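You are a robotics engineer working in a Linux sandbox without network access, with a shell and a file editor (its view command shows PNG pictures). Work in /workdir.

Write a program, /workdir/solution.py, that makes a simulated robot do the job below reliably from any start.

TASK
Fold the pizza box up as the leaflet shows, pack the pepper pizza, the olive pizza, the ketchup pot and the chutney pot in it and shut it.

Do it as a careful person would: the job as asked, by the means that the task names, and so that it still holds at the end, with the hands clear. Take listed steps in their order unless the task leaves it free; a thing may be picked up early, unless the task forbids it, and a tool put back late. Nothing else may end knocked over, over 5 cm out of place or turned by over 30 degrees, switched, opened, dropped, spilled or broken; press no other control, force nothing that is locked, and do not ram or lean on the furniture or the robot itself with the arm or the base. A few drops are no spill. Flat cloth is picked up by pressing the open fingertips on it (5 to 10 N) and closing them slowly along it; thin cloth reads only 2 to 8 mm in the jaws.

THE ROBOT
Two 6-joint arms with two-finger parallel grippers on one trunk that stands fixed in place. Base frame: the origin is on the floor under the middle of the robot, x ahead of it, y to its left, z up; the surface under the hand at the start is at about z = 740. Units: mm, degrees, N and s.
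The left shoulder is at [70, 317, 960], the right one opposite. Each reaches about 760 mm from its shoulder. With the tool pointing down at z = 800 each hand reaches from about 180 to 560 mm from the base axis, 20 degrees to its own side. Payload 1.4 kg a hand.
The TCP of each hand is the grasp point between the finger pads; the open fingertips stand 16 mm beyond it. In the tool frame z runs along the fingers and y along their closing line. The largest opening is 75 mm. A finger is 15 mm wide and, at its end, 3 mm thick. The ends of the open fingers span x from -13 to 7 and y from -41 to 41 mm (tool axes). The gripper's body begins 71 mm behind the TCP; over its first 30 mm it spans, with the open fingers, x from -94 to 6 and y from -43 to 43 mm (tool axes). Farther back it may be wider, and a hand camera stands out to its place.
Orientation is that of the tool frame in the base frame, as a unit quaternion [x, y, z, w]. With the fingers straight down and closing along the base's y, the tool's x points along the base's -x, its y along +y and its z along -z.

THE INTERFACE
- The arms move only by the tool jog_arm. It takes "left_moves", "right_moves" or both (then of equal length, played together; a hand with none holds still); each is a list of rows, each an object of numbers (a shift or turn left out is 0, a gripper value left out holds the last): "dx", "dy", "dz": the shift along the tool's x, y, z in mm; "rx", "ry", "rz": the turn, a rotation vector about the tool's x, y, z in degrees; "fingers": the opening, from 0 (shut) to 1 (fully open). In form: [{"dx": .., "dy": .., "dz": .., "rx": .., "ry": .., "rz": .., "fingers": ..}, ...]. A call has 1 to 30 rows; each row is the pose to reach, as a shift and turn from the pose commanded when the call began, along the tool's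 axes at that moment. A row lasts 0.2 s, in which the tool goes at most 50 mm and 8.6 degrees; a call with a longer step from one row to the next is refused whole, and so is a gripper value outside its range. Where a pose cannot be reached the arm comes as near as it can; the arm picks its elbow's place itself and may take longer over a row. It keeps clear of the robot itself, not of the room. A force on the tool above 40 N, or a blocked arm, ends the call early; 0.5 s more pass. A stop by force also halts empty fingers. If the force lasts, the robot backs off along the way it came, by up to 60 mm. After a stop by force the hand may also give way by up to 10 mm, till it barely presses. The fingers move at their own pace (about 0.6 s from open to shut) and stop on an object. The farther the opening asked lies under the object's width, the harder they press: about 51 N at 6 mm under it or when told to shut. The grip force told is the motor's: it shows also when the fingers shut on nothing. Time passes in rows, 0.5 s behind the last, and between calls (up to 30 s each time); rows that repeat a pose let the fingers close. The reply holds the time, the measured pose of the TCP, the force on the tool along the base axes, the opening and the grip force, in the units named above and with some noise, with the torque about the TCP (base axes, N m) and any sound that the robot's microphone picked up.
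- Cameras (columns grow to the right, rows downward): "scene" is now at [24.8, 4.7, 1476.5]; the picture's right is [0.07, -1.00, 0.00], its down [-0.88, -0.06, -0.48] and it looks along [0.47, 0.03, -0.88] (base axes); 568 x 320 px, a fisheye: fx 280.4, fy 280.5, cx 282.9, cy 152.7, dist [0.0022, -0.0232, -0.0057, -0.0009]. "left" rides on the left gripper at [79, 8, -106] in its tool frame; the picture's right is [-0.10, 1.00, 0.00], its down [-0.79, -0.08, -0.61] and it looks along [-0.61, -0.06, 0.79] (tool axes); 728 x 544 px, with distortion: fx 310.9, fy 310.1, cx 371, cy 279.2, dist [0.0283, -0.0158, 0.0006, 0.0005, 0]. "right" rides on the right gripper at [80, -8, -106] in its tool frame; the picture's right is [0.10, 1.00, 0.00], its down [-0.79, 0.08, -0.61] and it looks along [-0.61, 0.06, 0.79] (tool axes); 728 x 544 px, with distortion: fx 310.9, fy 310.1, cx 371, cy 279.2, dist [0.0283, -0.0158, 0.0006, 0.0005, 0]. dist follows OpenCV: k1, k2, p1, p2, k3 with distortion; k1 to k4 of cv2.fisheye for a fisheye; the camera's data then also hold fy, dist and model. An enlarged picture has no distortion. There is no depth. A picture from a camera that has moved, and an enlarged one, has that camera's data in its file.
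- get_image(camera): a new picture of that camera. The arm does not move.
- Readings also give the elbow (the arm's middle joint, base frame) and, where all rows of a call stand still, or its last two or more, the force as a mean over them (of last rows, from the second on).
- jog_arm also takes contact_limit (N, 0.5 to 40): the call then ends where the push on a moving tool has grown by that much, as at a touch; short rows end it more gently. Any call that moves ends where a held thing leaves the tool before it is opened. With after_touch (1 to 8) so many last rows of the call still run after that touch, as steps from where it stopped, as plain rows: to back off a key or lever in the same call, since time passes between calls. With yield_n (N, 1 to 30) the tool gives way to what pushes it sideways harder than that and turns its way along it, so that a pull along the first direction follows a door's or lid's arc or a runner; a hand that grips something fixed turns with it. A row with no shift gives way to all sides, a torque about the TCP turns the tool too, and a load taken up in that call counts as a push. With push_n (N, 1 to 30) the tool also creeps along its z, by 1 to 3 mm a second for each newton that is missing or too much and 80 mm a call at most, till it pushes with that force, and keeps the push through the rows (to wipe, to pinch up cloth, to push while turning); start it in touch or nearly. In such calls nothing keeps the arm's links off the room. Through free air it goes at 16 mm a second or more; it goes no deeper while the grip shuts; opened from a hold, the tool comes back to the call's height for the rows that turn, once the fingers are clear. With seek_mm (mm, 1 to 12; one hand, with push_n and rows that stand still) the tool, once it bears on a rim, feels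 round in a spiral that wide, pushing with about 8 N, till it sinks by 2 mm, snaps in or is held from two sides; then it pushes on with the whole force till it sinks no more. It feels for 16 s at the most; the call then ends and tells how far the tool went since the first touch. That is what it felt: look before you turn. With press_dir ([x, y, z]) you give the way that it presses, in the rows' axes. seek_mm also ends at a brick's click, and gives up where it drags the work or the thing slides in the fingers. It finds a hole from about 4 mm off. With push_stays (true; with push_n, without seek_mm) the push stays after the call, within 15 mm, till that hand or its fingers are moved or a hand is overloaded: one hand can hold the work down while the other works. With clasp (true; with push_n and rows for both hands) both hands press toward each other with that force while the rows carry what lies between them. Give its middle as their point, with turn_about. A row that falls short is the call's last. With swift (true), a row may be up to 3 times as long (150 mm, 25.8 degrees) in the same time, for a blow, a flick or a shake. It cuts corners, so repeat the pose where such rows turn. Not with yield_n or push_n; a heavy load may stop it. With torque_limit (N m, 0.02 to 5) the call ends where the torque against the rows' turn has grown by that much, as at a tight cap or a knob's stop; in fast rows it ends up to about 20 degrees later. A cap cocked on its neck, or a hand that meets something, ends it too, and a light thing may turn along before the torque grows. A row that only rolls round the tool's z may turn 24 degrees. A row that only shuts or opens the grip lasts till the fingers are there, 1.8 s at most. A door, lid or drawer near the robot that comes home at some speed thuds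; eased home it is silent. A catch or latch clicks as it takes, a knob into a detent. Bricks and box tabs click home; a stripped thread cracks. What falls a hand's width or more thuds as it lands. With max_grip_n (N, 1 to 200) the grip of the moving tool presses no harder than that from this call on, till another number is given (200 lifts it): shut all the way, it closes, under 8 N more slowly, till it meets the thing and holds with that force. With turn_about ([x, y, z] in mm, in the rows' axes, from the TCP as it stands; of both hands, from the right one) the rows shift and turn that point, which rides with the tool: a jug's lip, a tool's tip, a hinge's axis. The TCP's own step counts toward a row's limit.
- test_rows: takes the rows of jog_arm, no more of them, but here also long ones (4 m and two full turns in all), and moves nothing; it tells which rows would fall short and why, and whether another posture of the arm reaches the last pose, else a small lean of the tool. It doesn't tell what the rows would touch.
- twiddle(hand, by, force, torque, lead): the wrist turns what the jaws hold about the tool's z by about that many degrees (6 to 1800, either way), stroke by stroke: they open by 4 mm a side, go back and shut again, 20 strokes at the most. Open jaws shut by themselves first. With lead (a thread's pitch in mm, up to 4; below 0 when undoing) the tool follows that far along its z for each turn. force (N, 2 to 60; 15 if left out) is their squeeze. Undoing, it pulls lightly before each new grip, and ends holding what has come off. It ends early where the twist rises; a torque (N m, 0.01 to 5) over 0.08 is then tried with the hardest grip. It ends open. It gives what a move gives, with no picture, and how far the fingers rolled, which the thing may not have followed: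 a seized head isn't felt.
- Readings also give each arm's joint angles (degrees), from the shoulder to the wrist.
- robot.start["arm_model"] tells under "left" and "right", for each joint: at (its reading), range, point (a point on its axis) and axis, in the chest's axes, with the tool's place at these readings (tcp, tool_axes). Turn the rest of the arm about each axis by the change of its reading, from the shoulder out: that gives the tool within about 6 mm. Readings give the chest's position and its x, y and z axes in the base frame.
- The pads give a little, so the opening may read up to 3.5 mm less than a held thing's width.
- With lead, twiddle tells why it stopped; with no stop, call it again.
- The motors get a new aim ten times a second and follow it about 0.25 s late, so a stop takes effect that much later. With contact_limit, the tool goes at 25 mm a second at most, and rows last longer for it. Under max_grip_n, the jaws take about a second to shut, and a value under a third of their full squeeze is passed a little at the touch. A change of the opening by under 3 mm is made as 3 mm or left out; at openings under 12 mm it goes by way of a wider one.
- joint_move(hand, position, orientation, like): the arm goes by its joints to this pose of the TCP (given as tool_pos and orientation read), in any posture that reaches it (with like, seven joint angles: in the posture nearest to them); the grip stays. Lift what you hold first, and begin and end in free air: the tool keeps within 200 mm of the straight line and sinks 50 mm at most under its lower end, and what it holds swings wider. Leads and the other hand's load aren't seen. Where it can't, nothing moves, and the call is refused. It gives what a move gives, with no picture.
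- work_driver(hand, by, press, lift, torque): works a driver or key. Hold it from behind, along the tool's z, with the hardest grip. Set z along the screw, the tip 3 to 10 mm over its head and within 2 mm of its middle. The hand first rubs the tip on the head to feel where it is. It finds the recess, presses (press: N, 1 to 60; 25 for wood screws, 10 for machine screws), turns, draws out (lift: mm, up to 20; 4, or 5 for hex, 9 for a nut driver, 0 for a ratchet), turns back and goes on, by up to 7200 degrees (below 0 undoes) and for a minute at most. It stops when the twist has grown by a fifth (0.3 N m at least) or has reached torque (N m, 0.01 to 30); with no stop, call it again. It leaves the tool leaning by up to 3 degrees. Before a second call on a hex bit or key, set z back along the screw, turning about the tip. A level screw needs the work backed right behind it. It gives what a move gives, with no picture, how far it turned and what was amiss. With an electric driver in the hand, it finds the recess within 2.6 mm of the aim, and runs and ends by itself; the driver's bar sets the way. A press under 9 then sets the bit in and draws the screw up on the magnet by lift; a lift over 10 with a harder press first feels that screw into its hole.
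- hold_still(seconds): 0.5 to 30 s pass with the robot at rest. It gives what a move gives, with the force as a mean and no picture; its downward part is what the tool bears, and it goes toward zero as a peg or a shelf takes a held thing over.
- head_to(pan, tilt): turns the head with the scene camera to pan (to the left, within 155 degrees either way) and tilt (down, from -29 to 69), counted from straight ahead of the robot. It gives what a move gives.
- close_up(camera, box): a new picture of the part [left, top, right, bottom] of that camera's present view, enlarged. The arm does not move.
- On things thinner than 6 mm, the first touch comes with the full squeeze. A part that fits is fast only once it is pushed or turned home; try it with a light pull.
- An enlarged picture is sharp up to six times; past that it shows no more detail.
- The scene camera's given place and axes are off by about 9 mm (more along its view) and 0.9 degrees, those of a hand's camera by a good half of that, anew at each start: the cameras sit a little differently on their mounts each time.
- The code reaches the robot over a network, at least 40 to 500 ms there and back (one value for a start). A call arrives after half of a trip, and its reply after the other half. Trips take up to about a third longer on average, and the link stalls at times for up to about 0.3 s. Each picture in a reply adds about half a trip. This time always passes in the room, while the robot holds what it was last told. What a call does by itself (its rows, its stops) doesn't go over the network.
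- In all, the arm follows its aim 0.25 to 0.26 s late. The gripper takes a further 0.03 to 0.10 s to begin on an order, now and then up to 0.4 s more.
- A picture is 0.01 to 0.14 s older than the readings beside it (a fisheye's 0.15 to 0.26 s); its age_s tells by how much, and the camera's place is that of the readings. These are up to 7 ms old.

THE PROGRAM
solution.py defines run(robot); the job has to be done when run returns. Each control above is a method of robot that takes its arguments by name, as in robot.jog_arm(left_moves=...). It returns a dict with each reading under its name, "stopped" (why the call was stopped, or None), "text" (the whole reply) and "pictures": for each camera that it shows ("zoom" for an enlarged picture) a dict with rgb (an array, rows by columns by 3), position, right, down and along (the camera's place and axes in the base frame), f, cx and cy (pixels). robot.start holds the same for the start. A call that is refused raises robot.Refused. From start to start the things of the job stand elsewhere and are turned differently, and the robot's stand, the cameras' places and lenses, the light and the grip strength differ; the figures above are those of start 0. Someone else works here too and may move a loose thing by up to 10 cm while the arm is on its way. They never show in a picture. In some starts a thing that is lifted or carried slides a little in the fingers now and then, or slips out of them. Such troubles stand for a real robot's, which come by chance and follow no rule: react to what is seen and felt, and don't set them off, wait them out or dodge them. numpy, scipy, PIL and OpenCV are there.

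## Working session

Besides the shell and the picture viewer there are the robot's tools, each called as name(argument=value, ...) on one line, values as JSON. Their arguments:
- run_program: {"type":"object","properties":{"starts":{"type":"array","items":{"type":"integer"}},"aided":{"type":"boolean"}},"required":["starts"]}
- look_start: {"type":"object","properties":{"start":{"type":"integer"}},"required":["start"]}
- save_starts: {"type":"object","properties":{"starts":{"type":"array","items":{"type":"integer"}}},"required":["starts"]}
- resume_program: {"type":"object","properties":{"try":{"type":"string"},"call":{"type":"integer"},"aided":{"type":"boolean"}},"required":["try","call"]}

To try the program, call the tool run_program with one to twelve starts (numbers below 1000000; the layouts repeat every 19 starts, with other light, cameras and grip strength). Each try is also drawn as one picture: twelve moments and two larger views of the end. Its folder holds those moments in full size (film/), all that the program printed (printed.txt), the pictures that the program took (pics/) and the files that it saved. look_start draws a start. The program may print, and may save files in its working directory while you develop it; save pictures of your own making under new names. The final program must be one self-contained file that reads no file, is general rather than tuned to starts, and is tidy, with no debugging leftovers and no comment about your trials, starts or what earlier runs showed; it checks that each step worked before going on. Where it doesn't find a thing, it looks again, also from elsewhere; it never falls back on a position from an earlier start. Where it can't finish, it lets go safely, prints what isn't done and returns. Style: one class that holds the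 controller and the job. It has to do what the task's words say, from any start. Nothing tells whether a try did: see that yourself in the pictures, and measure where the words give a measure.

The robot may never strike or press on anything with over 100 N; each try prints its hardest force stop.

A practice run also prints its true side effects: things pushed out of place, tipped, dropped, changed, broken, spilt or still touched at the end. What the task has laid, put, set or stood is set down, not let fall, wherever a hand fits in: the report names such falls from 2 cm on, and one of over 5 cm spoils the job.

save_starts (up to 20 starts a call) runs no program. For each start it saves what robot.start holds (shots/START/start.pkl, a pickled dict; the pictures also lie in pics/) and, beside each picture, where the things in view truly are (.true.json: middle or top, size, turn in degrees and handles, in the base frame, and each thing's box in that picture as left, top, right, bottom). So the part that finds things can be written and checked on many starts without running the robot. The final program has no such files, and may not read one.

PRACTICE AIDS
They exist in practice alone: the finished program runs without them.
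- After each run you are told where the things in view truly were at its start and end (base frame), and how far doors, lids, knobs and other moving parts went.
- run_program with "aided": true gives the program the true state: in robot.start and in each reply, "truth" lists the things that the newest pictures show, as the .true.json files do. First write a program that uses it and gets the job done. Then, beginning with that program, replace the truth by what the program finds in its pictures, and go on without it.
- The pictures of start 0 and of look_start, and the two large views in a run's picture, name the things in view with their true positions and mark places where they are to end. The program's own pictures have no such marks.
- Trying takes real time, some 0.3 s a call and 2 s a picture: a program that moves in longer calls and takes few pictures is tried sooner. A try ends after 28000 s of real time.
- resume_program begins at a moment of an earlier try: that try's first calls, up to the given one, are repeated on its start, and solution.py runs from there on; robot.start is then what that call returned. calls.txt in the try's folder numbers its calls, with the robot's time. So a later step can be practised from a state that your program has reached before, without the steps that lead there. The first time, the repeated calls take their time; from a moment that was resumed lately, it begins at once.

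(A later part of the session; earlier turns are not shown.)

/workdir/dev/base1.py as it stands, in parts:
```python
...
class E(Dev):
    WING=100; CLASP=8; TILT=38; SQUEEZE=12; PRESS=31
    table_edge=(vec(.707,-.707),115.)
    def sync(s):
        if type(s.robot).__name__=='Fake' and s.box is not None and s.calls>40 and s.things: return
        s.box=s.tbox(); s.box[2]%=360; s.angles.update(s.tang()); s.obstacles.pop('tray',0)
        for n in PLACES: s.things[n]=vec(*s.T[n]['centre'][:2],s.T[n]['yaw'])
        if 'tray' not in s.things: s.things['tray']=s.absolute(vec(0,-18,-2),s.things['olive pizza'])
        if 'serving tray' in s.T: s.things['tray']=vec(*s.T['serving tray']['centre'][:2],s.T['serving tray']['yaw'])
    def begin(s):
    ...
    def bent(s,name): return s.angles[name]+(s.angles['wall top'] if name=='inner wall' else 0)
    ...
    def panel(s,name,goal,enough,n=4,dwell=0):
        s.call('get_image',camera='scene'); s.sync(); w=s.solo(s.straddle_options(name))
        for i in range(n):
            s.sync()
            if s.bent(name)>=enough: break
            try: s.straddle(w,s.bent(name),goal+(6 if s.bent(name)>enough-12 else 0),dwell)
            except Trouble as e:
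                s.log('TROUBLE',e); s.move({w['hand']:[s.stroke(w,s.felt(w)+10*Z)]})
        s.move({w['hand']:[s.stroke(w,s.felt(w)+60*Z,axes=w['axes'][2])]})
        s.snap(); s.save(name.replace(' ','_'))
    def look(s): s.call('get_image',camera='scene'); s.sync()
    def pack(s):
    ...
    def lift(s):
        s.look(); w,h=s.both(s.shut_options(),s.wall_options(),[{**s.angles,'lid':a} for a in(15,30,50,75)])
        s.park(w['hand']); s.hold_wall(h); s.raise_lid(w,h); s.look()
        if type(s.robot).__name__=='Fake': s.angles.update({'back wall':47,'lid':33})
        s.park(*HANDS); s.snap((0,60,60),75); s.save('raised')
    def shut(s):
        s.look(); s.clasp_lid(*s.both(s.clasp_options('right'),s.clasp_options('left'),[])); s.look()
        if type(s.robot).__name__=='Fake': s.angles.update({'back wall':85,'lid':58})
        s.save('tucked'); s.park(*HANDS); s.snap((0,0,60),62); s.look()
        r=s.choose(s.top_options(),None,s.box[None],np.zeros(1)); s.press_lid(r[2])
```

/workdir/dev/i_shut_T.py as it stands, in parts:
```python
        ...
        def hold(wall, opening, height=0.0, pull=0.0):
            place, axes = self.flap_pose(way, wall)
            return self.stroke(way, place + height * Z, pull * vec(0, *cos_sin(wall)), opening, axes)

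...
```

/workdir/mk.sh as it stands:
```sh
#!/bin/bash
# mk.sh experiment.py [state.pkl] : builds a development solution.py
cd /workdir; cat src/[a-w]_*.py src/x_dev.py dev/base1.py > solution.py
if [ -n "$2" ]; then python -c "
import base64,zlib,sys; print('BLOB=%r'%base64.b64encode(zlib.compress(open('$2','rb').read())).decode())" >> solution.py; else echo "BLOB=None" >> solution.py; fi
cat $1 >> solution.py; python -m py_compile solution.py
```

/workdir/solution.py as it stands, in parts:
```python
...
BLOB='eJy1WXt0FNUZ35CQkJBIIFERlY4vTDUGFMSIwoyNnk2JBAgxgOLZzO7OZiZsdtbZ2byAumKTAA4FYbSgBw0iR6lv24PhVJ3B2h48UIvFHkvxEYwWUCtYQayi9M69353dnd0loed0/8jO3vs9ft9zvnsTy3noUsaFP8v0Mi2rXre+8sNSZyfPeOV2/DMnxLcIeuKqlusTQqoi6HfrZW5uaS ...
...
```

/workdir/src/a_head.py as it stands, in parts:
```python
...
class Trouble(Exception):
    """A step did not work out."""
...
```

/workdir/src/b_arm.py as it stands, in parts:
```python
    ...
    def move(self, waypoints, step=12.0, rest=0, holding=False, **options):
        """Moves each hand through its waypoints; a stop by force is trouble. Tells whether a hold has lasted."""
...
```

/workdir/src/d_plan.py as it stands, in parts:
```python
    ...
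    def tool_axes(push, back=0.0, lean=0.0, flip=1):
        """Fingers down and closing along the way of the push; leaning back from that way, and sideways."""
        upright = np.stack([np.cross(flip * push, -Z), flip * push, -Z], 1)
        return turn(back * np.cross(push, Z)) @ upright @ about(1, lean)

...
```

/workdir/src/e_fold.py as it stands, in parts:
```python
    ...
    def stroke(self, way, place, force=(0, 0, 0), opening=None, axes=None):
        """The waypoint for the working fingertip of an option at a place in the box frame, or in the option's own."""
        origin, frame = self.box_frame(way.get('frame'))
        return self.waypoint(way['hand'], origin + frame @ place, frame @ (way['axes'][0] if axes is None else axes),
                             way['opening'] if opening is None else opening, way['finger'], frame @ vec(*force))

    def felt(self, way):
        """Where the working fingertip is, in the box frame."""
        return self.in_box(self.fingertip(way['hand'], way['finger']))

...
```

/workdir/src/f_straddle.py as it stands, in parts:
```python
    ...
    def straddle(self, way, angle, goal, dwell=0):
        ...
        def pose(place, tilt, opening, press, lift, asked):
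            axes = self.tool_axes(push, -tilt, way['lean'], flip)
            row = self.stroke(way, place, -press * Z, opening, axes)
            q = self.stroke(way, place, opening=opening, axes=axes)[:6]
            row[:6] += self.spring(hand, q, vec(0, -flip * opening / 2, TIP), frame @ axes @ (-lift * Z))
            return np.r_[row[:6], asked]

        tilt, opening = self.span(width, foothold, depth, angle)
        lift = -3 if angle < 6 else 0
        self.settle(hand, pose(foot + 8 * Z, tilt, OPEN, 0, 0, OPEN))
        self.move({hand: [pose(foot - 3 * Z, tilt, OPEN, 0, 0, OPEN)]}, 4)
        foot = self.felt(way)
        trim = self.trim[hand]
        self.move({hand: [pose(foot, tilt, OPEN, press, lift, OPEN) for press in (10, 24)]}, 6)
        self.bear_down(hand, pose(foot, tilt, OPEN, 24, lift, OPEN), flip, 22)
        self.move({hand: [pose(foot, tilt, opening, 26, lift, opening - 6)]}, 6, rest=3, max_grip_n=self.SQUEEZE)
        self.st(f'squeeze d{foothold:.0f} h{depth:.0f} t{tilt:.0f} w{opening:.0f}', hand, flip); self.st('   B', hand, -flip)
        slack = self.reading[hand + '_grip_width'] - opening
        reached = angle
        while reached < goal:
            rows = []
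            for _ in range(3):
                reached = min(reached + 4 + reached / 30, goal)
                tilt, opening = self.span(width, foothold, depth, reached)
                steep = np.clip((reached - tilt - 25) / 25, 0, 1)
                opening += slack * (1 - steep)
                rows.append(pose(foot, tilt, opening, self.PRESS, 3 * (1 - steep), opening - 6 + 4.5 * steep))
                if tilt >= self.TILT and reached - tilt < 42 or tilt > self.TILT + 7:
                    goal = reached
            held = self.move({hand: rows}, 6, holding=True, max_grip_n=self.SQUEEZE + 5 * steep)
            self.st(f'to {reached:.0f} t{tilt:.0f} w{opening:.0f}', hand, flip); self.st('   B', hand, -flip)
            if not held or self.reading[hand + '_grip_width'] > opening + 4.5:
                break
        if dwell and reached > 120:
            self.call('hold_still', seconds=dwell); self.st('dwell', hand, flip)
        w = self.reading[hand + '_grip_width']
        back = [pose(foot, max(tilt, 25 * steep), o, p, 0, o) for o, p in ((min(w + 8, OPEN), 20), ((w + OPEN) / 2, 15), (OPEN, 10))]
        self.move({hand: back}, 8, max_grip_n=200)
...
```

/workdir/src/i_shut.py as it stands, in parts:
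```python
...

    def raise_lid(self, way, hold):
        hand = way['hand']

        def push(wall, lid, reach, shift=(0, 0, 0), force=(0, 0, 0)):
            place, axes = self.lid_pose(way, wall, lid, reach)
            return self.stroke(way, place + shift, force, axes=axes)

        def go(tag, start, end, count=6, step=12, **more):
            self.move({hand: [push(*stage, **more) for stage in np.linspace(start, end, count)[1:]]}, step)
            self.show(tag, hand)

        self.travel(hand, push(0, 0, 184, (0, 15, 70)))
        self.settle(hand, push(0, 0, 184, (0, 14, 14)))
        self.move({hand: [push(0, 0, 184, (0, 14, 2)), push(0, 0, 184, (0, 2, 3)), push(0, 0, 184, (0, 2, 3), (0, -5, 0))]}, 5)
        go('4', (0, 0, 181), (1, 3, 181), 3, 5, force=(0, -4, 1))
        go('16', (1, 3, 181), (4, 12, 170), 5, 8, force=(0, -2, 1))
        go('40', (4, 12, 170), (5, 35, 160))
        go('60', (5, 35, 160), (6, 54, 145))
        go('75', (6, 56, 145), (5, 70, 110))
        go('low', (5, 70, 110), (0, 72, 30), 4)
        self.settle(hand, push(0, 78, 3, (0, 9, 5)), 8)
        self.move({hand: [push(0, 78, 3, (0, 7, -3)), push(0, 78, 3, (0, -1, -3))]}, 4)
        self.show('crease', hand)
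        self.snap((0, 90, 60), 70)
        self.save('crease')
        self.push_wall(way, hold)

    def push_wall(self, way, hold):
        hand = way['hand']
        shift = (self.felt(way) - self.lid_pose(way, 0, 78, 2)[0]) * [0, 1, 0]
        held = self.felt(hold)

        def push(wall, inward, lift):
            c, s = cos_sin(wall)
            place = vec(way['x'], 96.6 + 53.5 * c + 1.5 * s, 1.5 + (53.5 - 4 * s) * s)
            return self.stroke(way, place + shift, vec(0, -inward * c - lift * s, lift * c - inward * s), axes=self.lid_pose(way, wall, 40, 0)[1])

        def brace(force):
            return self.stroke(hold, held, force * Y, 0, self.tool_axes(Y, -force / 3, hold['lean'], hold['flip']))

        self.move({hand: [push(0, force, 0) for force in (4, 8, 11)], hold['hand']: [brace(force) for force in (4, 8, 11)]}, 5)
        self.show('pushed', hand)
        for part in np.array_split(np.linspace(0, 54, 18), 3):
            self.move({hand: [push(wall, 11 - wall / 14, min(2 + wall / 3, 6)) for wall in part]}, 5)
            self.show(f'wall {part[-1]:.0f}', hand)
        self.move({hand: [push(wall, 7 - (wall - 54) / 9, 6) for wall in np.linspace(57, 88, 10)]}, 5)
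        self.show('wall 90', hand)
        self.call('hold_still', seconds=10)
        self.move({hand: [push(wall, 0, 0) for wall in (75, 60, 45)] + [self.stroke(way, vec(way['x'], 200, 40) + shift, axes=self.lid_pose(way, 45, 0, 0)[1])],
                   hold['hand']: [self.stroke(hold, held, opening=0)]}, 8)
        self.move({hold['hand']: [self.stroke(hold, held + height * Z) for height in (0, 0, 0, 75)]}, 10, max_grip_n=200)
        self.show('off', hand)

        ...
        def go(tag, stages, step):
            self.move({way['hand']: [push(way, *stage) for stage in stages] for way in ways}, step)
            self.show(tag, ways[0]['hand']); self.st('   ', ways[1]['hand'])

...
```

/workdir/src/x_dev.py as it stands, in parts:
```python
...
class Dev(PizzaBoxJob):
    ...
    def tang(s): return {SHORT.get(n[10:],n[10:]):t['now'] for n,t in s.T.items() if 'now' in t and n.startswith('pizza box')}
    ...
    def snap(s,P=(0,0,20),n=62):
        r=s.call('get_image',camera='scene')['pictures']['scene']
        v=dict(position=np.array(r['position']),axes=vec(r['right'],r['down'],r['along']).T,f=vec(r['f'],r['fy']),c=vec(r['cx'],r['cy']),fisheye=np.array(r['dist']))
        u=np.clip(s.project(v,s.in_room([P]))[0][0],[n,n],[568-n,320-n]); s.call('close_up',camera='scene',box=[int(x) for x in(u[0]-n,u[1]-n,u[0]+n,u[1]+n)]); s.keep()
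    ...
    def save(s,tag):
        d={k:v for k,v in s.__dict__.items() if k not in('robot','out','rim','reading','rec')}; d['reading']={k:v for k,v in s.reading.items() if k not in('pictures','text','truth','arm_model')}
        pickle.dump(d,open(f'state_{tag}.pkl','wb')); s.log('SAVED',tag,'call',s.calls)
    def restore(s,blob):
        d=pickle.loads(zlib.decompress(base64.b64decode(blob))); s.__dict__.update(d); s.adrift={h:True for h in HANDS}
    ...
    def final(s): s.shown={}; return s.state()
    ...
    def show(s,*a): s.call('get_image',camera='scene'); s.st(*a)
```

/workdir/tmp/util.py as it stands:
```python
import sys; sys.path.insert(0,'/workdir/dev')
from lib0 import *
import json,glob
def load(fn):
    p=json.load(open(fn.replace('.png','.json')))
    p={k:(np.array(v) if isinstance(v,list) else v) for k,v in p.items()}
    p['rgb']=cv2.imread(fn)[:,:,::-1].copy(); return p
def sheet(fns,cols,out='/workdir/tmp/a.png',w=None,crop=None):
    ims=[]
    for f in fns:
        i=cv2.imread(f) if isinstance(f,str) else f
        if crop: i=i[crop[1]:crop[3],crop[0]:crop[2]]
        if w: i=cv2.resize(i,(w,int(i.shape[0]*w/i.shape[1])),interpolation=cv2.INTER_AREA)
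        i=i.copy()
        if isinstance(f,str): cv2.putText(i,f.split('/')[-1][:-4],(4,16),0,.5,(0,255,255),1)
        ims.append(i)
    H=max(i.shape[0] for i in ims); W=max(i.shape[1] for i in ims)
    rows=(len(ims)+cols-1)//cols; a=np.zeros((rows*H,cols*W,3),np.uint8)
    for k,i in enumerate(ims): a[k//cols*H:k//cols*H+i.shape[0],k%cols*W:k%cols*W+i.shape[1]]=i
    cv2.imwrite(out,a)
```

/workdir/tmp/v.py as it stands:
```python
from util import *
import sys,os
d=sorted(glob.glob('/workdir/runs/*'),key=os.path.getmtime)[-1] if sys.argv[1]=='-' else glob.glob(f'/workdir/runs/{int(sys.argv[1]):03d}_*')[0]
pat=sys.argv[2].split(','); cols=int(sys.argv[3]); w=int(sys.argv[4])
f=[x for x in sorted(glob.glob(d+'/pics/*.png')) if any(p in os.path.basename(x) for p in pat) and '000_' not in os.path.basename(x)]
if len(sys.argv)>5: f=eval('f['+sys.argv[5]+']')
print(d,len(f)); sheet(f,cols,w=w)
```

```bash
cd /workdir; tmp/l 058 | grep -E "rest|plan|SAVED|STOP|KEY|TROU|UNS" | head -40 | cut -c1-150; echo; tmp/l 058 | sed -n '/SAVED packed/,$p' | cut -c1-135; cd tmp; python v.py 58 zoom 4 390 -8:
```

```text
589 plan 0.15 right {'flip': 1, 'lean': 15} x [1 0 0.3] z [0.3 0 -1] hold None cpu 0.0
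604 rest r [-44.6 290.4 12.9] F [-2.7 -3.1 -3.9] w 74.8 g 0.0 F=92 box[458 40 137]
617 rest r [-45.1 290 12.5] F [-0.5 -2.5 -3.1] w 74.8 g 0.0 F=96 box[458 38 137]
620 SAVED flap call 620
621 plan 0.0 right {'flip': 1, 'lean': 0} x [0 1 0] z [0 0 -1] hold None cpu 0.0
636 rest r [-70.9 218 5.6] F [-0.1 -1.6 -4.4] w 74.5 g 0.0
651 rest r [-68.6 223.1 8.6] F [-0.9 -0.6 -3.9] w 75.1 g 0.1 box[457 40 137]
668 rest r [-69.5 215.1 8.7] F [0.6 -1.4 -4.9] w 75.1 g 0.1 LW=46 box[457 43 136]
684 rest r [-63.2 222 6.9] F [0.1 -5.2 -4.4] w 74.5 g 0.1 LW=57
687 SAVED left_wing call 687
699 plan 0.12 right {'flip': -1, 'lean': 15} x [0 1 0.3] z [0 0.3 -1] hold None cpu 0.5
714 rest r [73.6 218.1 10.6] F [-1.1 -2.2 -2.8] w 74.5 g 0.1
730 rest r [71 217.5 13.1] F [-0.7 -3.9 -3.8] w 75.1 g 0.1 box[484 44 136]
747 rest r [73.6 214.9 11.2] F [-0.5 0.8 -3.1] w 75.1 g 0.0
763 rest r [71.8 223.6 13.3] F [-0.9 -3.9 -3.7] w 75.1 g 0.1 box[481 47 135]
777 rest r [66.9 214.9 13.5] F [-1.2 -7.7 -3.5] w 75.1 g 0.0 box[482 48 135]
780 SAVED right_wing call 780
781 plan 7.273072981806187 [362 -12 120] [569 181 -180] [719 91 -180] left
796 UNSETTLED left [-6 -17.1 5.4] q [49.2 27.6 117.1 34.5 95.6 -100.4] lack [0 -0.1 0.3 1.8 -5.4 -0.3] trim [0.9 0.9 0.2 3 -3 -3] F [7.6 6.8 8.4]
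809 UNSETTLED left [1.5 2.4 -2.2] q [6.3 72.7 42.6 33.6 93.3 5.4] lack [-0 -0.2 0.1 -0.7 0.1 -0.1] trim [0 -0.2 0.2 -0.2 -0.4 0.1] F [12 -1.5 -2.3]
816 plan pepper pizza 1.6243408827336723 left -30 [-26 42 0]
832 plan olive pizza 0.7835508933717472 left -20 [-26 -34 0]
847 plan ketchup pot 0.6938726181549134 left -20 [60 42 0]
866 plan chutney pot 0.04068155095746416 left 0 [60 -34 30]
900 SAVED packed call 900
901 plan ((2.418008278432823), ([479., 124., 156])) 126 42
913 plan ((0.1726242352930346), ([480., 118., 155])) [{'hand': 'right', 'x': 0, 'lean': 0, 'flip': 1, 'back': 44}, {'hand': 'left', 'lean': -12, 'flip
947 SAVED crease call 947
967 SAVED raised call 967
968 plan ((6.151285393780269), ([479., -13., 110])) 128 132
983 plan ((3.339312620225836), ([485., -14., 110])) [{'hand': 'left', 'reach': 100, 'info': (52, -50, 0)}, {'hand': 'right', 'reach': 130, 'info': (24
985 STOPPED stopped in row 11 (left hand): the force on the tool passed its limit at 69 N (the readings are from after the stop)
985 KEY jog_arm stops so far 1, the hardest at 69 N
985 KEY jog_arm stopped in row 11 (left hand) the force on the tool passed its limit at 69 N (the readings are from after the stop)

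900 SAVED packed call 900
901 plan ((2.418008278432823), ([479., 124., 156])) 126 42
911 slid l [100.9 -0.5 31.9] F [6.5 -0.7 0.2] w 2.4 g 24.6 box[480 118 155]
913 slid to [479 124 156] [480 118 155]
913 plan ((0.1726242352930346), ([480., 118., 155])) [{'hand': 'right', 'x': 0, 'lean': 0, 'flip': 1, 'back': 44}, {'hand': 'left', 'le
922 wall held l [-0.9 -92.8 18.8] F [-3.2 -0.7 2.7] w 8.6 g 58.0 WT=82 box[478 114 155]
931 4 r [-4.3 322.5 14] F [0.6 2.6 -4.8] w 0.0 g 44.0 FW=90 F=105 box[480 119 155]
933 16 r [-2.8 310.7 46] F [-0.2 -0.2 -5.5] w 0.0 g 44.4 F=96
935 40 r [0.5 273.9 104.1] F [-0.7 0.6 -4.3] w 0.0 g 44.6
937 60 r [0.3 217.5 136.3] F [4.5 2.5 1.2] w 0.0 g 44.3 box[480 118 155]
939 75 r [5 178.4 114.4] F [3.2 4 1.8] w 0.0 g 44.6
941 low r [4.5 159.9 32.8] F [1.8 5.1 3.8] w 0.0 g 44.5
945 crease r [-0.8 147.6 3.7] F [2.3 3.8 3.6] w 0.0 g 44.5 box[481 119 155]
947 SAVED crease call 947
949 pushed r [-10.9 124.7 20.9] F [-0.4 0.8 -3.4] w 0.0 g 44.6 box[474 101 155]
951 wall 16 r [-12.6 115.6 44.6] F [-1.5 -1.3 -5.8] w 0.0 g 44.8
953 wall 35 r [-9.5 114 52.7] F [-0.1 1.1 -5.1] w 0.0 g 45.1
955 wall 54 r [-7.3 108.9 56.1] F [-0.1 0.4 -4.5] w 0.0 g 44.4 box[474 100 155]
957 wall 90 r [-6.4 80.9 61.8] F [4.4 6.6 2.1] w 0.0 g 44.0
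961 off r [-1.9 196 37.9] F [-2.6 -3 -4.5] w 0.0 g 44.5 IW=97 box[479 107 155]
967 SAVED raised call 967
968 plan ((6.151285393780269), ([479., -13., 110])) 128 132
981 slid l [101.6 -1 31.7] F [2.1 2.1 0.3] w 2.4 g 25.2 box[487 -14 110]
983 slid to [479 -13 110] [485 -14 110]
983 plan ((3.339312620225836), ([485., -14., 110])) [{'hand': 'left', 'reach': 100, 'info': (52, -50, 0)}, {'hand': 'right', 'reach': 1
985 STOPPED stopped in row 11 (left hand): the force on the tool passed its limit at 69 N (the readings are from after the stop)
985 KEY jog_arm stops so far 1, the hardest at 69 N
985 KEY jog_arm stopped in row 11 (left hand) the force on the tool passed its limit at 69 N (the readings are from after the stop)

/workdir/runs/058_start8 7
```

```bash
cd /workdir; tmp/l 058 | sed -n '/SAVED flap/,/SAVED right_wing/p' | grep -E "squeeze|to 1[0-9] |to 2[0-9] |plan|slid" | cut -c1-140; cd tmp; python v.py 58 zoom 4 390
```

```text
621 plan 0.0 right {'flip': 1, 'lean': 0} x [0 1 0] z [0 0 -1] hold None cpu 0.0
629 squeeze d27 h0 t-2 w69 r [-71.8 219.2 0.1] F [-1 -1.5 26.1] w 69.4 g 8.4 box[459 37 137] B[-141.1 219 -2.9]
630 to 13 t5 w69 r [-71 219.5 0.4] F [-1.2 -3.1 23.4] w 68.6 g 12.3 LW=12 B[-139.4 219.2 6]
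631 to 26 t14 w68 r [-70.2 219.1 0.5] F [-1.5 -1.4 23.6] w 62.4 g 0.0 LW=4 B[-131.2 218.6 13.6]
644 squeeze d27 h3 t-2 w69 r [-69.8 222.6 0] F [0.6 2.1 27.4] w 70.7 g 9.4 box[459 36 137] B[-140.4 221.9 -2.8]
645 to 16 t5 w70 r [-71.1 222.8 0.5] F [-0.3 0.8 23.6] w 68.3 g 12.7 LW=15 box[459 37 137] B[-139 222 7.3]
661 squeeze d30 h16 t-2 w69 r [-69.1 217.4 0.3] F [-0.7 -2.5 21] w 66.4 g 15.7 box[458 40 137] B[-135.5 217.5 -2.2]
678 squeeze d36 h20 t7 w69 r [-62.5 223.2 0.4] F [1.3 2.8 24.9] w 63.7 g 2.1 LW=56 B[-125.8 223.1 7.2]
697 slid l [99.8 -0.6 31] F [-1.3 -0.1 1.2] w 2.4 g 24.7 box[489 41 136]
699 slid to [487 43 136] [489 41 136]
699 plan 0.12 right {'flip': -1, 'lean': 15} x [0 1 0.3] z [0 0.3 -1] hold None cpu 0.5
707 squeeze d27 h0 t-2 w69 r [75.5 217 2.6] F [-0.2 2 27.1] w 68.9 g 7.2 box[487 42 136] B[144.4 217.2 1.2]
708 to 13 t5 w68 r [76.5 217.1 3.1] F [2.4 -4.8 23.6] w 64.3 g 14.1 RW=10 box[487 43 136] B[140.5 216.7 9.1]
709 to 27 t14 w67 r [75.9 216.7 3.3] F [-0.3 -1.6 23.5] w 61.3 g 0.1 RW=0 B[135.5 216.3 17.4]
723 squeeze d27 h0 t-2 w69 r [75.3 218.2 3.6] F [0.1 -0.3 18.6] w 68.3 g 8.2 box[482 43 136] B[143.6 218.3 2.2]
724 to 13 t5 w68 r [75.9 218.4 3.5] F [1.4 5.5 17.5] w 65.9 g 11.1 RW=12 B[141.4 218.1 10.6]
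725 to 26 t14 w66 r [75.3 217.7 4.3] F [2 6.3 17.5] w 60.2 g 0.2 RW=0 B[133.7 218.5 19.2]
740 squeeze d27 h0 t-2 w69 r [77.1 216.9 3.5] F [0 4.2 22.6] w 65.3 g 11.8 box[483 45 135] B[142.4 217.1 2]
741 to 13 t5 w65 r [75.4 216.6 3.5] F [2.8 -2.5 20.2] w 64.8 g 8.8 RW=11 B[139.9 216.5 9.8]
742 to 26 t14 w63 r [75.4 216.4 4] F [-0.3 -4.3 19.4] w 56.2 g 0.2 RW=0 B[129.9 217 17.3]
756 squeeze d27 h0 t-2 w69 r [75.9 221.9 3.4] F [-1.3 -3.3 22.3] w 65.3 g 8.5 box[480 46 135] B[141.2 222 1.9]
757 to 13 t5 w65 r [75.9 221.9 3.7] F [1.6 5.1 18.9] w 62.9 g 11.9 RW=12 B[138.4 221.3 10.5]
758 to 26 t14 w63 r [75.3 221.7 4.2] F [0.9 -0.8 17.8] w 57.0 g 0.1 RW=0 B[130.6 222 17.8]
770 squeeze d27 h0 t-2 w69 r [75.9 215.3 3.2] F [0 -0.8 22.8] w 65.3 g 8.9 box[478 48 135] B[141.2 215.6 1.6]
771 to 13 t5 w65 r [75.6 215 3.4] F [3.3 2.7 20.4] w 63.2 g 12.4 RW=10 B[138.5 214.3 9.7]
772 to 26 t14 w63 r [74.8 214.5 3.7] F [1.8 -0.1 19.5] w 57.0 g 0.0 RW=0 B[130.3 213.9 16.9]
/workdir/runs/058_start8 7
```

View /workdir/tmp/a.png

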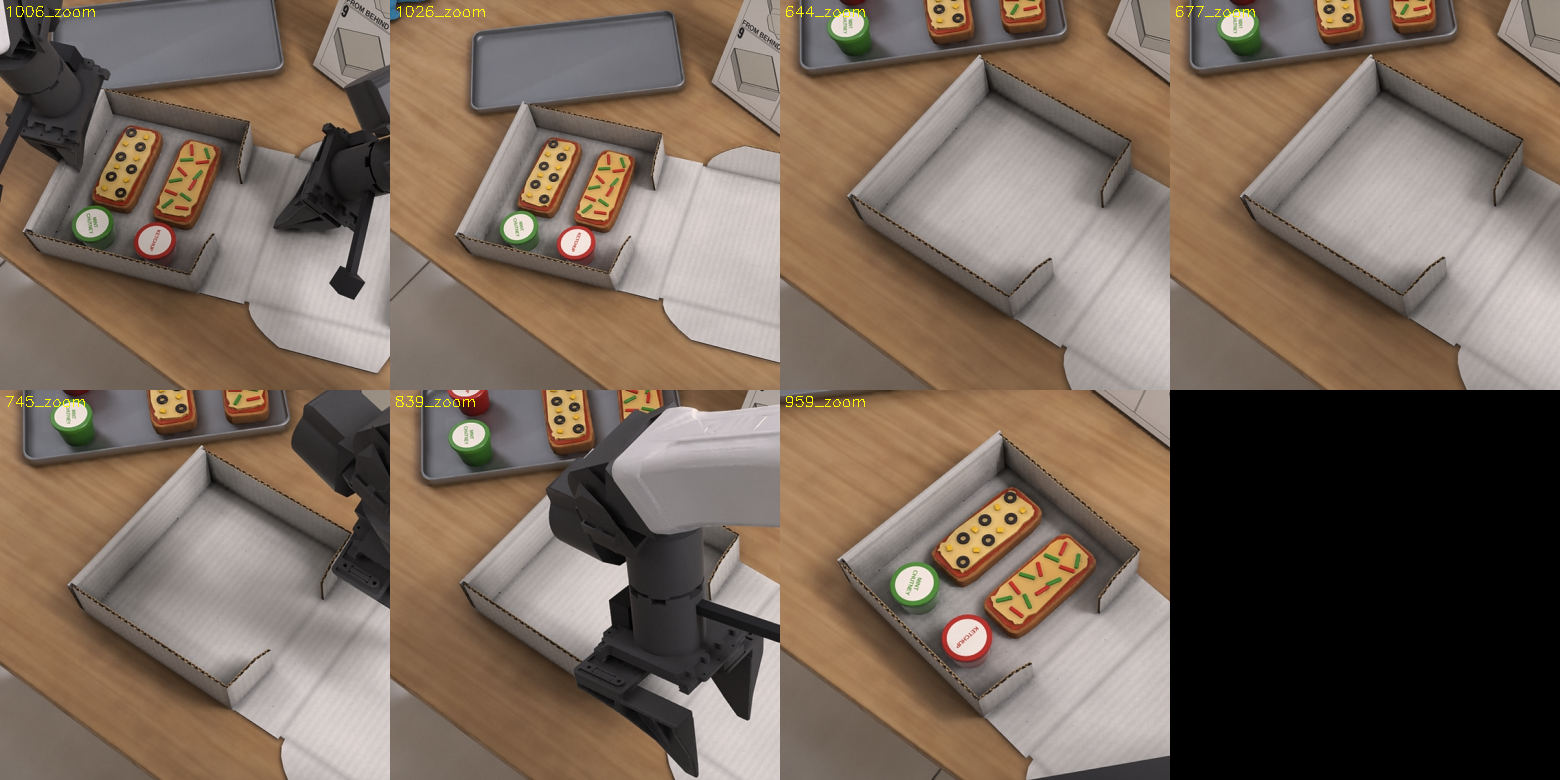

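```bash
cd /workdir
python - <<'E'
s=open('src/f_straddle.py').read()
s=s.replace("""        self.move({hand: [pose(foot, tilt, opening, 26, lift, opening - 6)]}, 6, rest=3, max_grip_n=self.SQUEEZE)
""","""        squeeze = np.interp(angle, [4, 20], [self.FIRM, self.SQUEEZE])
        self.move({hand: [pose(foot, tilt, opening, 28, lift, opening - 8)]}, 6, rest=3, max_grip_n=squeeze)
""")
s=s.replace("""            for _ in range(3):
                reached = min(""","""            for _ in range(7 if reached < 8 else 3):
                reached = min(""")
s=s.replace("opening - 6 + 4.5 * steep))","opening - 8 + 6.5 * steep))")
s=s.replace("max_grip_n=self.SQUEEZE + 5 * steep)","max_grip_n=squeeze + 5 * steep)\n            squeeze = self.SQUEEZE")
open('src/f_straddle.py','w').write(s)
s=open('src/i_shut.py').read()
a=s.index("        self.move({hand: [push(0, 0, 184, (0, 14, 2))"); b=s.index("        go('40',")
s=s[:a]+'''        held = self.felt(hold)
        self.move({hand: [push(0, 0, 184, (0, 10, 2)), push(0, 0, 184, (0, 7, -3))]}, 4)
        self.show('table', hand)
        self.move({hand: [push(0, 0, 184, (0, 0, -1), (0, -force, -3)) for force in (0, 3, 6, 9)],
                   hold['hand']: [self.brace(hold, held, force) for force in (0, 2, 4, 6)]}, 4)
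        self.show('corner', hand)
        go('4', (0, 0, 182), (1, 3, 181), 4, 4, force=(0, -7, 0))
        self.move({hold['hand']: [self.brace(hold, held, 3)], hand: [push(*stage, force=(0, -3, 1)) for stage in np.linspace((1, 3, 181), (4, 12, 170), 5)]}, 8)
        self.show('16', hand)
        if self.tang()['lid'] < 3 and type(self.robot).__name__ != 'Fake': raise Trouble('missed the lid')
'''+s[b:]
s=s.replace("""        def brace(force):
            return self.stroke(hold, held, force * Y, 0, self.tool_axes(Y, -force / 3, hold['lean'], hold['flip']))

""","").replace("[brace(force) for force in (4, 8, 11)]","[self.brace(hold, held, force) for force in (4, 8, 11)]")
s=s.replace("self.push_wall(way, hold)","self.push_wall(way, hold, held)").replace("def push_wall(self, way, hold):","def push_wall(self, way, hold, held):").replace("""[0, 1, 0]
        held = self.felt(hold)
""","""[0, 1, 0]
""")
s=s.replace("    def raise_lid(self, way, hold):","""    def brace(self, hold, place, force):
        return self.stroke(hold, place, force * Y, 0, self.tool_axes(Y, -force / 3, hold['lean'], hold['flip']))

    def raise_lid(self, way, hold):""")
open('src/i_shut.py','w').write(s)
s=open('dev/base1.py').read()
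s=s.replace("WING=100;","FIRM=19; WING=100;")
s=s.replace("""        s.snap(); s.save(name.replace(' ','_'))
""","""        s.snap(); s.save(name.replace(' ','_')); s.sync()
        if s.bent(name)<enough-8 and type(s.robot).__name__!='Fake': raise Trouble(name)
""")
s=s.replace("""s.snap((0,60,60),75); s.save('raised')
""","""s.snap((0,60,60),75); s.save('raised'); s.sync()
        if s.angles['back wall']<30: raise Trouble('wall')
""")
open('dev/base1.py','w').write(s)
E
cat > dev/h8.py <<'E'
def run(robot):
    s=E(robot); s.restore(BLOB); s.sync()
    try:
        s.panel('right wing',106,52,n=5)
        if type(robot).__name__=='Fake': s.angles.update({'flap':99,'left wing':57,'right wing':57})
        s.pack(); s.lift(); s.shut()
    except Trouble as e: print(e)
    print(s.final())
E
./mk.sh dev/h8.py runs/058_start8/state_left_wing.pkl; cd tmp; python fake.py 8 | tail -3 | cut -c1-250
```

```text
[929 1663s] plan (np.float64(0.4520143246361297), array([457., 133., 136.])) [{'hand': 'left', 'reach': 130, 'info': (38, 0, 270)}, {'hand': 'right', 'reach': 130, 'info': (52, -50, 225)}]
[982 1715s] later l tip [ -0.  -43.4 104.1] F [ 0.   0.6 -0.4] lag [0. 0. 0.] w 2.5 g 0.0  box[457.  43. 136.]
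LBE=86 LS=92 LW=57 RFE=90 RBE=85 RS=91 FW=90 WT=81 LFE=90 IW=98 F=96 box[457.  43. 136.]
```

resume_program(try="058_start8", call=687, aided=true)

```text
start 8: the program ran to its end; ended at 1800 s after 315 calls; force stops 0; side effects: none; picture: runs/059_start8/film.png
truly, at the start (base frame, mm): pizza box middle [340.0, -9.0, 741.0], turned 137.0 degrees; pepper pizza middle [720.0, -13.0, 755.0], turned 178.0 degrees; pizza box inside top [338.0, -10.0, 743.0], turned 137.0 degrees; olive pizza middle [719.0, 73.0, 755.0], turned -178.0 degrees; ketchup pot middle [757.0, 181.0, 760.0], turned -180.0 degrees; chutney pot middle [681.0, 181.0, 760.0], turned -180.0 degrees; pizza box back wall middle [256.0, -98.0, 741.0], turned to -0.0 degrees (shut 90.0, open 0.0); pizza box left back ear middle [349.0, -184.0, 741.0], turned to 0.0 degrees (shut 90.0, open 0.0); pizza box left side middle [432.0, -96.0, 741.0], turned to 0.0 degrees (shut 90.0, open 0.0); pizza box lid middle [177.0, -183.0, 741.0], turned to 0.0 degrees (shut 90.0, open 0.0); pizza box left lid wing middle [259.0, -265.0, 741.0], turned to 0.0 degrees (shut 90.0, open 0.0); pizza box right front ear middle [331.0, 167.0, 741.0], turned to -0.0 degrees (shut 90.0, open 0.0); pizza box right back ear middle [164.0, -11.0, 741.0], turned to 0.0 degrees (shut 90.0, open 0.0); pizza box right side middle [247.0, 77.0, 741.0], turned to 0.0 degrees (shut 90.0, open 0.0); pizza box right lid wing middle [89.0, -106.0, 741.0], turned to 0.0 degrees (shut 90.0, open 0.0); box leaflet middle [530.0, -304.0, 873.0], turned -144.0 degrees
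truly, at the end (base frame, mm): pizza box middle [476.0, 76.0, 741.0], turned 123.0 degrees; olive pizza middle [516.0, 80.0, 754.0], turned 123.0 degrees; ketchup pot middle [410.0, 111.0, 759.0], turned 95.0 degrees; chutney pot middle [468.0, 155.0, 759.0], turned -177.0 degrees; pizza box wall top middle [554.0, 127.0, 792.0], turned to 85.7 degrees (shut 90.0, open 0.0); pizza box inner wall middle [551.0, 125.0, 767.0], turned to 93.4 degrees (shut 90.0, open 0.0); pizza box front wall middle [557.0, 129.0, 767.0], turned to 89.4 degrees (shut 90.0, open 0.0); pizza box left front ear middle [593.0, 68.0, 766.0], turned to 89.6 degrees (shut 90.0, open 0.0); pizza box right front ear middle [514.0, 188.0, 767.0], turned to 89.6 degrees (shut 90.0, open 0.0); pizza box left side middle [531.0, -8.0, 767.0], turned to 91.5 degrees (shut 90.0, open 0.0); pizza box right side middle [420.0, 161.0, 767.0], turned to 89.1 degrees (shut 90.0, open 0.0); pizza box lid middle [363.0, 2.0, 869.0], turned to 40.7 degrees (shut 90.0, open 0.0); pizza box back wall middle [381.0, 13.0, 760.0], turned to 46.6 degrees (shut 90.0, open 0.0); pizza box lid flap middle [376.0, 10.0, 959.0], turned to 95.9 degrees (shut 90.0, open 0.0); pizza box right lid wing middle [311.0, 102.0, 873.0], turned to 40.3 degrees (shut 90.0, open 0.0); serving tray middle [718.0, 85.0, 747.0], turned 179.0 degrees
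truly, parts that move: pizza box back wall turns from 90 (shut) to 0 (open) degrees: -0 at the start, -0.9 to 91.1 on the way, 46.6 at the end; pizza box left back ear turns from 90 (shut) to 0 (open) degrees: 0 at the start, 0 to 104.9 on the way, 88.1 at the end; pizza box left side turns from 90 (shut) to 0 (open) degrees: 0 at the start, 0 to 91.5 on the way, 91.5 at the end; pizza box lid turns from 90 (shut) to 0 (open) degrees: 0 at the start, -0.1 to 77.2 on the way, 40.7 at the end; pizza box left lid wing turns from 90 (shut) to 0 (open) degrees: 0 at the start, 0 to 112.2 on the way, 54.4 at the end; pizza box right front ear turns from 90 (shut) to 0 (open) degrees: -0 at the start, -0 to 89.6 on the way, 89.6 at the end; pizza box right back ear turns from 90 (shut) to 0 (open) degrees: 0 at the start, 0 to 104.9 on the way, 88.6 at the end; pizza box right side turns from 90 (shut) to 0 (open) degrees: 0 at the start, 0 to 91.5 on the way, 89.1 at the end
BW=47 LBE=88 LS=92 L=41 LW=54 RFE=90 RBE=89 RS=89 RW=40 FW=89 WT=86 LFE=90 IW=93 F=96 box[476.  76. 123.]
```

```bash
cd /workdir; tmp/l 059 | sed -n '1,/SAVED right_wing/p' | grep -vE "UNS" | cut -c1-125; echo; tmp/l 059 | sed -n '/SAVED packed/,$p' | cut -c1-150; cd tmp; python v.py 59 zoom 4 390 -8:
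```

```text
688 placements 95 ((1.4655128808571196), ([487., 43., 136])) cpu 0.3
697 slid l [100.1 0 31.8] F [2 0.5 2.3] w 2.4 g 24.7 box[488 40 136]
699 slid to [487 43 136] [488 40 136]
699 plan 0.13 right {'flip': -1, 'lean': 15} x [0 1 0.3] z [0 0.3 -1] hold None cpu 0.6
708 squeeze d27 h0 t-2 w69 r [77.9 218.3 3.2] F [0.6 -3.9 24.6] w 64.3 g 12.1 box[486 42 135] B[142.1 218.2 1.6]
709 to 32 t17 w62 r [80.5 218.4 4] F [6.1 2.9 18.9] w 56.2 g 9.6 RW=30 B[134 217.3 21.2]
710 to 47 t26 w59 r [81.9 217.9 4.6] F [4.4 -6 16] w 51.8 g 6.9 RW=42 box[486 41 136] B[127.8 217.1 28.6]
711 to 65 t38 w54 r [77.7 217.8 4.5] F [9 3.3 17.9] w 46.7 g 0.0 RW=18 box[490 39 136] B[114.5 218.5 33.2]
712 to 71 t38 w53 r [77.7 218 4.5] F [8.4 -1.3 17.6] w 46.4 g 0.1 B[113.9 218.8 33.5]
714 rest r [71.5 218.1 10.1] F [-2.4 -7.2 -3.8] w 74.8 g 0.0 box[493 39 137]
724 squeeze d29 h13 t-2 w69 r [75.1 221.2 3.1] F [-0.8 -3.7 23.1] w 64.8 g 11.4 box[489 38 137] B[139.9 220.6 2]
725 to 32 t6 w63 r [73.8 220.7 3.2] F [0.7 -1.1 21.6] w 62.9 g 8.7 RW=31 B[136.2 219.8 10.9]
726 to 47 t15 w61 r [75.9 220.3 3.8] F [0.2 -0.2 20.2] w 57.2 g 8.4 RW=47 B[130.8 219.7 19.7]
727 to 65 t25 w57 r [75.6 220.2 3.6] F [4.1 4.4 22.1] w 54.0 g 0.2 RW=57 B[124.3 219.5 26.9]
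728 to 84 t35 w51 r [75.7 219.8 3.9] F [6.6 3.2 19.9] w 50.5 g 0.1 RW=68 B[116.1 219.4 34.2]
729 to 105 t38 w40 r [80 219 4.4] F [9.1 3.6 17.5] w 38.6 g 6.5 RW=55 box[496 36 139] B[109.1 219.3 29.7]
730 STOPPED stopped in row 2 (right hand): the held thing left the tool
730 KEY jog_arm stopped in row 2 (right hand) the held thing left the tool
730 to 106 t38 w39 r [79.2 221.2 8] F [-0.5 -2.2 3.1] w 38.1 g 5.1 RW=52 box[499 35 139] B[107.8 221.3 33.1]
732 rest r [69.9 219 11.9] F [-0 -2.9 -3.9] w 74.8 g 0.1 RW=32 box[503 35 140]
739 squeeze d33 h22 t-2 w69 r [67 216.8 2.3] F [0.6 -3.2 23.4] w 64.8 g 7.8 RW=34 box[501 35 140] B[131.7 216.2 1.2]
740 to 47 t6 w64 r [66.9 216.4 2.5] F [2.8 2.6 24.5] w 60.5 g 0.0 RW=49 B[127.1 214.7 8.6]
741 to 65 t14 w59 r [66.4 216.3 3] F [3.5 2.7 24.4] w 57.5 g 0.1 RW=62 B[122.1 215 17.2]
742 to 84 t23 w51 r [66 216.3 3.1] F [4.3 2 24.8] w 50.0 g 0.2 RW=79 B[112.2 215.4 22.2]
743 to 105 t31 w40 r [65.9 216 3.4] F [5.4 0.6 23.5] w 40.2 g 0.0 RW=98 B[100.4 215.6 24.1]
744 to 106 t31 w40 r [66.4 216 3.6] F [4.3 1.3 22.5] w 36.7 g 0.1 RW=103 B[97.7 215.9 22.8]
746 rest r [59.1 215.9 13] F [-0.5 -1.1 -2.7] w 75.1 g 0.1 RW=52 box[503 35 140]
749 SAVED right_wing call 749

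862 SAVED packed call 862
863 plan ((2.6473992717735224), ([480., 127., 157])) 126 42
871 slid l [101 -0.7 30.6] F [5.9 0.4 -1.5] w 2.4 g 24.9 box[481 121 156] tilt1
873 slid to [480 127 157] [481 121 156]
873 plan ((0.2735370470618169), ([481., 121., 156])) [{'hand': 'right', 'x': 0, 'lean': 0, 'flip': 1, 'back': 44}, {'hand': 'left', 'lean': -12, 'flip
879 wall held l [-1.7 -94.5 19.2] F [-7.5 -0.5 4.9] w 8.6 g 57.8 WT=82 box[479 118 156]
884 table r [1.8 336.9 -0.3] F [1 12.5 15.3] w 0.0 g 44.7
886 corner r [1.1 328.8 0.4] F [-2.9 15.4 8.2] w 0.0 g 44.1 FW=90 box[481 117 156]
888 4 r [0.1 328.5 7.1] F [-2.5 7.6 -6.1] w 0.0 g 44.2 L=2
890 16 r [-0.5 319.2 37] F [-0.3 8.3 -0.4] w 0.0 g 44.7 L=7 box[483 122 156]
892 40 r [5.4 289.4 91.1] F [0.6 17 2.6] w 0.0 g 44.6 L=31 WT=84 IW=97 box[486 129 156]
894 60 r [1.9 221.4 131] F [4.9 4.7 0.2] w 0.0 g 44.4 BW=10 L=49 box[481 119 155]
896 75 r [5.4 182.7 108.6] F [4.2 6.1 2.9] w 0.0 g 44.5 BW=12 L=58
898 low r [4.6 161 27.9] F [4.2 5.7 3.5] w 0.0 g 44.9 BW=8 L=60 box[481 118 155]
906 KEY jog_arm the right forearm leant on something, up to 11 N 
907 crease r [-5.8 147.3 5.4] F [4 11 8.2] w 0.0 g 44.4 BW=-0 L=69 box[482 120 156]
909 SAVED crease call 909
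910 KEY jog_arm the right forearm leant on something, up to 18 N 
911 pushed r [-5.8 143.1 7.5] F [-1.8 17.6 5.1] w 0.0 g 44.1 WT=86 IW=95 box[483 121 156]
912 KEY jog_arm the right forearm leant on something, up to 11 N 
913 wall 16 r [-6.6 141.8 16] F [-7.6 8.8 -5.8] w 0.0 g 44.1 BW=10 L=61
915 wall 35 r [-4.4 141 23.3] F [-1.6 13.2 -6.2] w 0.0 g 44.8 BW=19 L=54 box[481 120 155]
917 wall 54 r [-1.2 129.9 35.6] F [-2.6 11.3 -0.2] w 0.0 g 44.2 BW=45 L=38 box[480 118 155]
919 wall 90 r [0.9 102.2 51.6] F [2.2 18.6 12.6] w 0.0 g 44.2 BW=91 LBE=96 L=45 RBE=96 box[476 110 155]
923 off r [5.5 201.3 32.8] F [-3.2 -2.1 -3.8] w 0.0 g 44.6 BW=48 LBE=88 L=38 RBE=87 box[479 118 154]
929 SAVED raised call 929
930 plan ((1.968849963088276), ([449., 88., 124])) 116 122
941 slid l [101.7 55 32.6] F [4.3 5.5 2.7] w 2.4 g 24.7 box[458 85 124] tilt1
943 slid to [449 88 124] [458 85 124]
943 plan ((0.09765625), ([458., 85., 124])) [{'hand': 'left', 'reach': 130, 'info': (52, 0, 270)}, {'hand': 'right', 'reach': 130, 'info': (52, -25, 1
955 SAVED beside call 955
957 half l [103.6 112.2 175.8] F [5 2.7 0.1] w 0.0 g 23.6 BW=56 L=41
957 r [-101.5 120.4 171.9] F [-5.3 -5.6 -3] w 0.0 g 42.9
959 clasp l [85.8 107.8 184.5] F [1.9 -0.6 0.2] w 0.0 g 23.5 BW=58 box[464 78 127]
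959 r [-85.3 120.3 175.5] F [-5.4 -5.2 -2] w 0.0 g 43.0
963 110 l [85.2 32.9 171.8] F [1.1 6 -0.8] w 0.0 g 23.5 BW=74 L=51 box[468 74 128]
963 r [-83.7 49.4 167.8] F [5.3 8.2 1.4] w 0.0 g 43.5
965 125 l [86.4 2.3 149.7] F [2.4 5.6 2.1] w 0.0 g 24.2 BW=78 L=58 LW=54 RW=45 box[474 74 126]
965 r [-82.6 12.8 146.5] F [5.7 9.7 1.1] w 0.0 g 42.9
969 135 l [85.9 -16 131.2] F [1.9 5.5 1.3] w 0.0 g 23.5 L=67 LW=46 RBE=89 RW=38
969 r [-82.8 -6.7 129.2] F [5.3 10.9 1.6] w 0.0 g 43.3
971 147 l [86.4 -29.7 109] F [3.2 6.7 4.2] w 0.0 g 23.0 L=77 LW=33 RW=26
971 r [-81.3 -20.1 108.8] F [4.5 11.7 2.8] w 0.0 g 43.3
973 SAVED swung call 973
975 free l [138.7 -29.9 102.5] F [-1.7 -4.9 -3.8] w 0.0 g 23.6 L=63 LW=51 RW=40
975 r [-137 -26.5 112.1] F [7.1 10.4 2.1] w 0.0 g 43.6
976 SAVED tucked call 976
988 down [79.9 70 1.5] l [1 -13.1 121.6] F [6.8 6.2 -0.9] w 0.0 g 12.6 BW=47 L=41 LW=54 box[476 76 123]
990 down [83.2 76.7 3] l [1.7 -27.2 98.9] F [8 7.1 0.2] w 0.0 g 13.5
992 down [86.6 83.3 4.5] l [3.5 -36.2 75.8] F [2.3 3.3 2.6] w 0.0 g 13.4
994 down [90 90 6] l [4.4 -41.5 50] F [1.9 2.1 2.3] w 0.0 g 12.9
996 home l [6.5 -40 42.5] F [7.7 6.4 0.3] w 0.0 g 13.5
998 let go l [-2.3 -44.7 99.7] F [-9.2 -7.2 -0.6] w 0.0 g 13.6
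1002 later l [-2.1 -44.3 101] F [-2 -2.4 -0.5] w 0.0 g 13.8

/workdir/runs/059_start8 8
```

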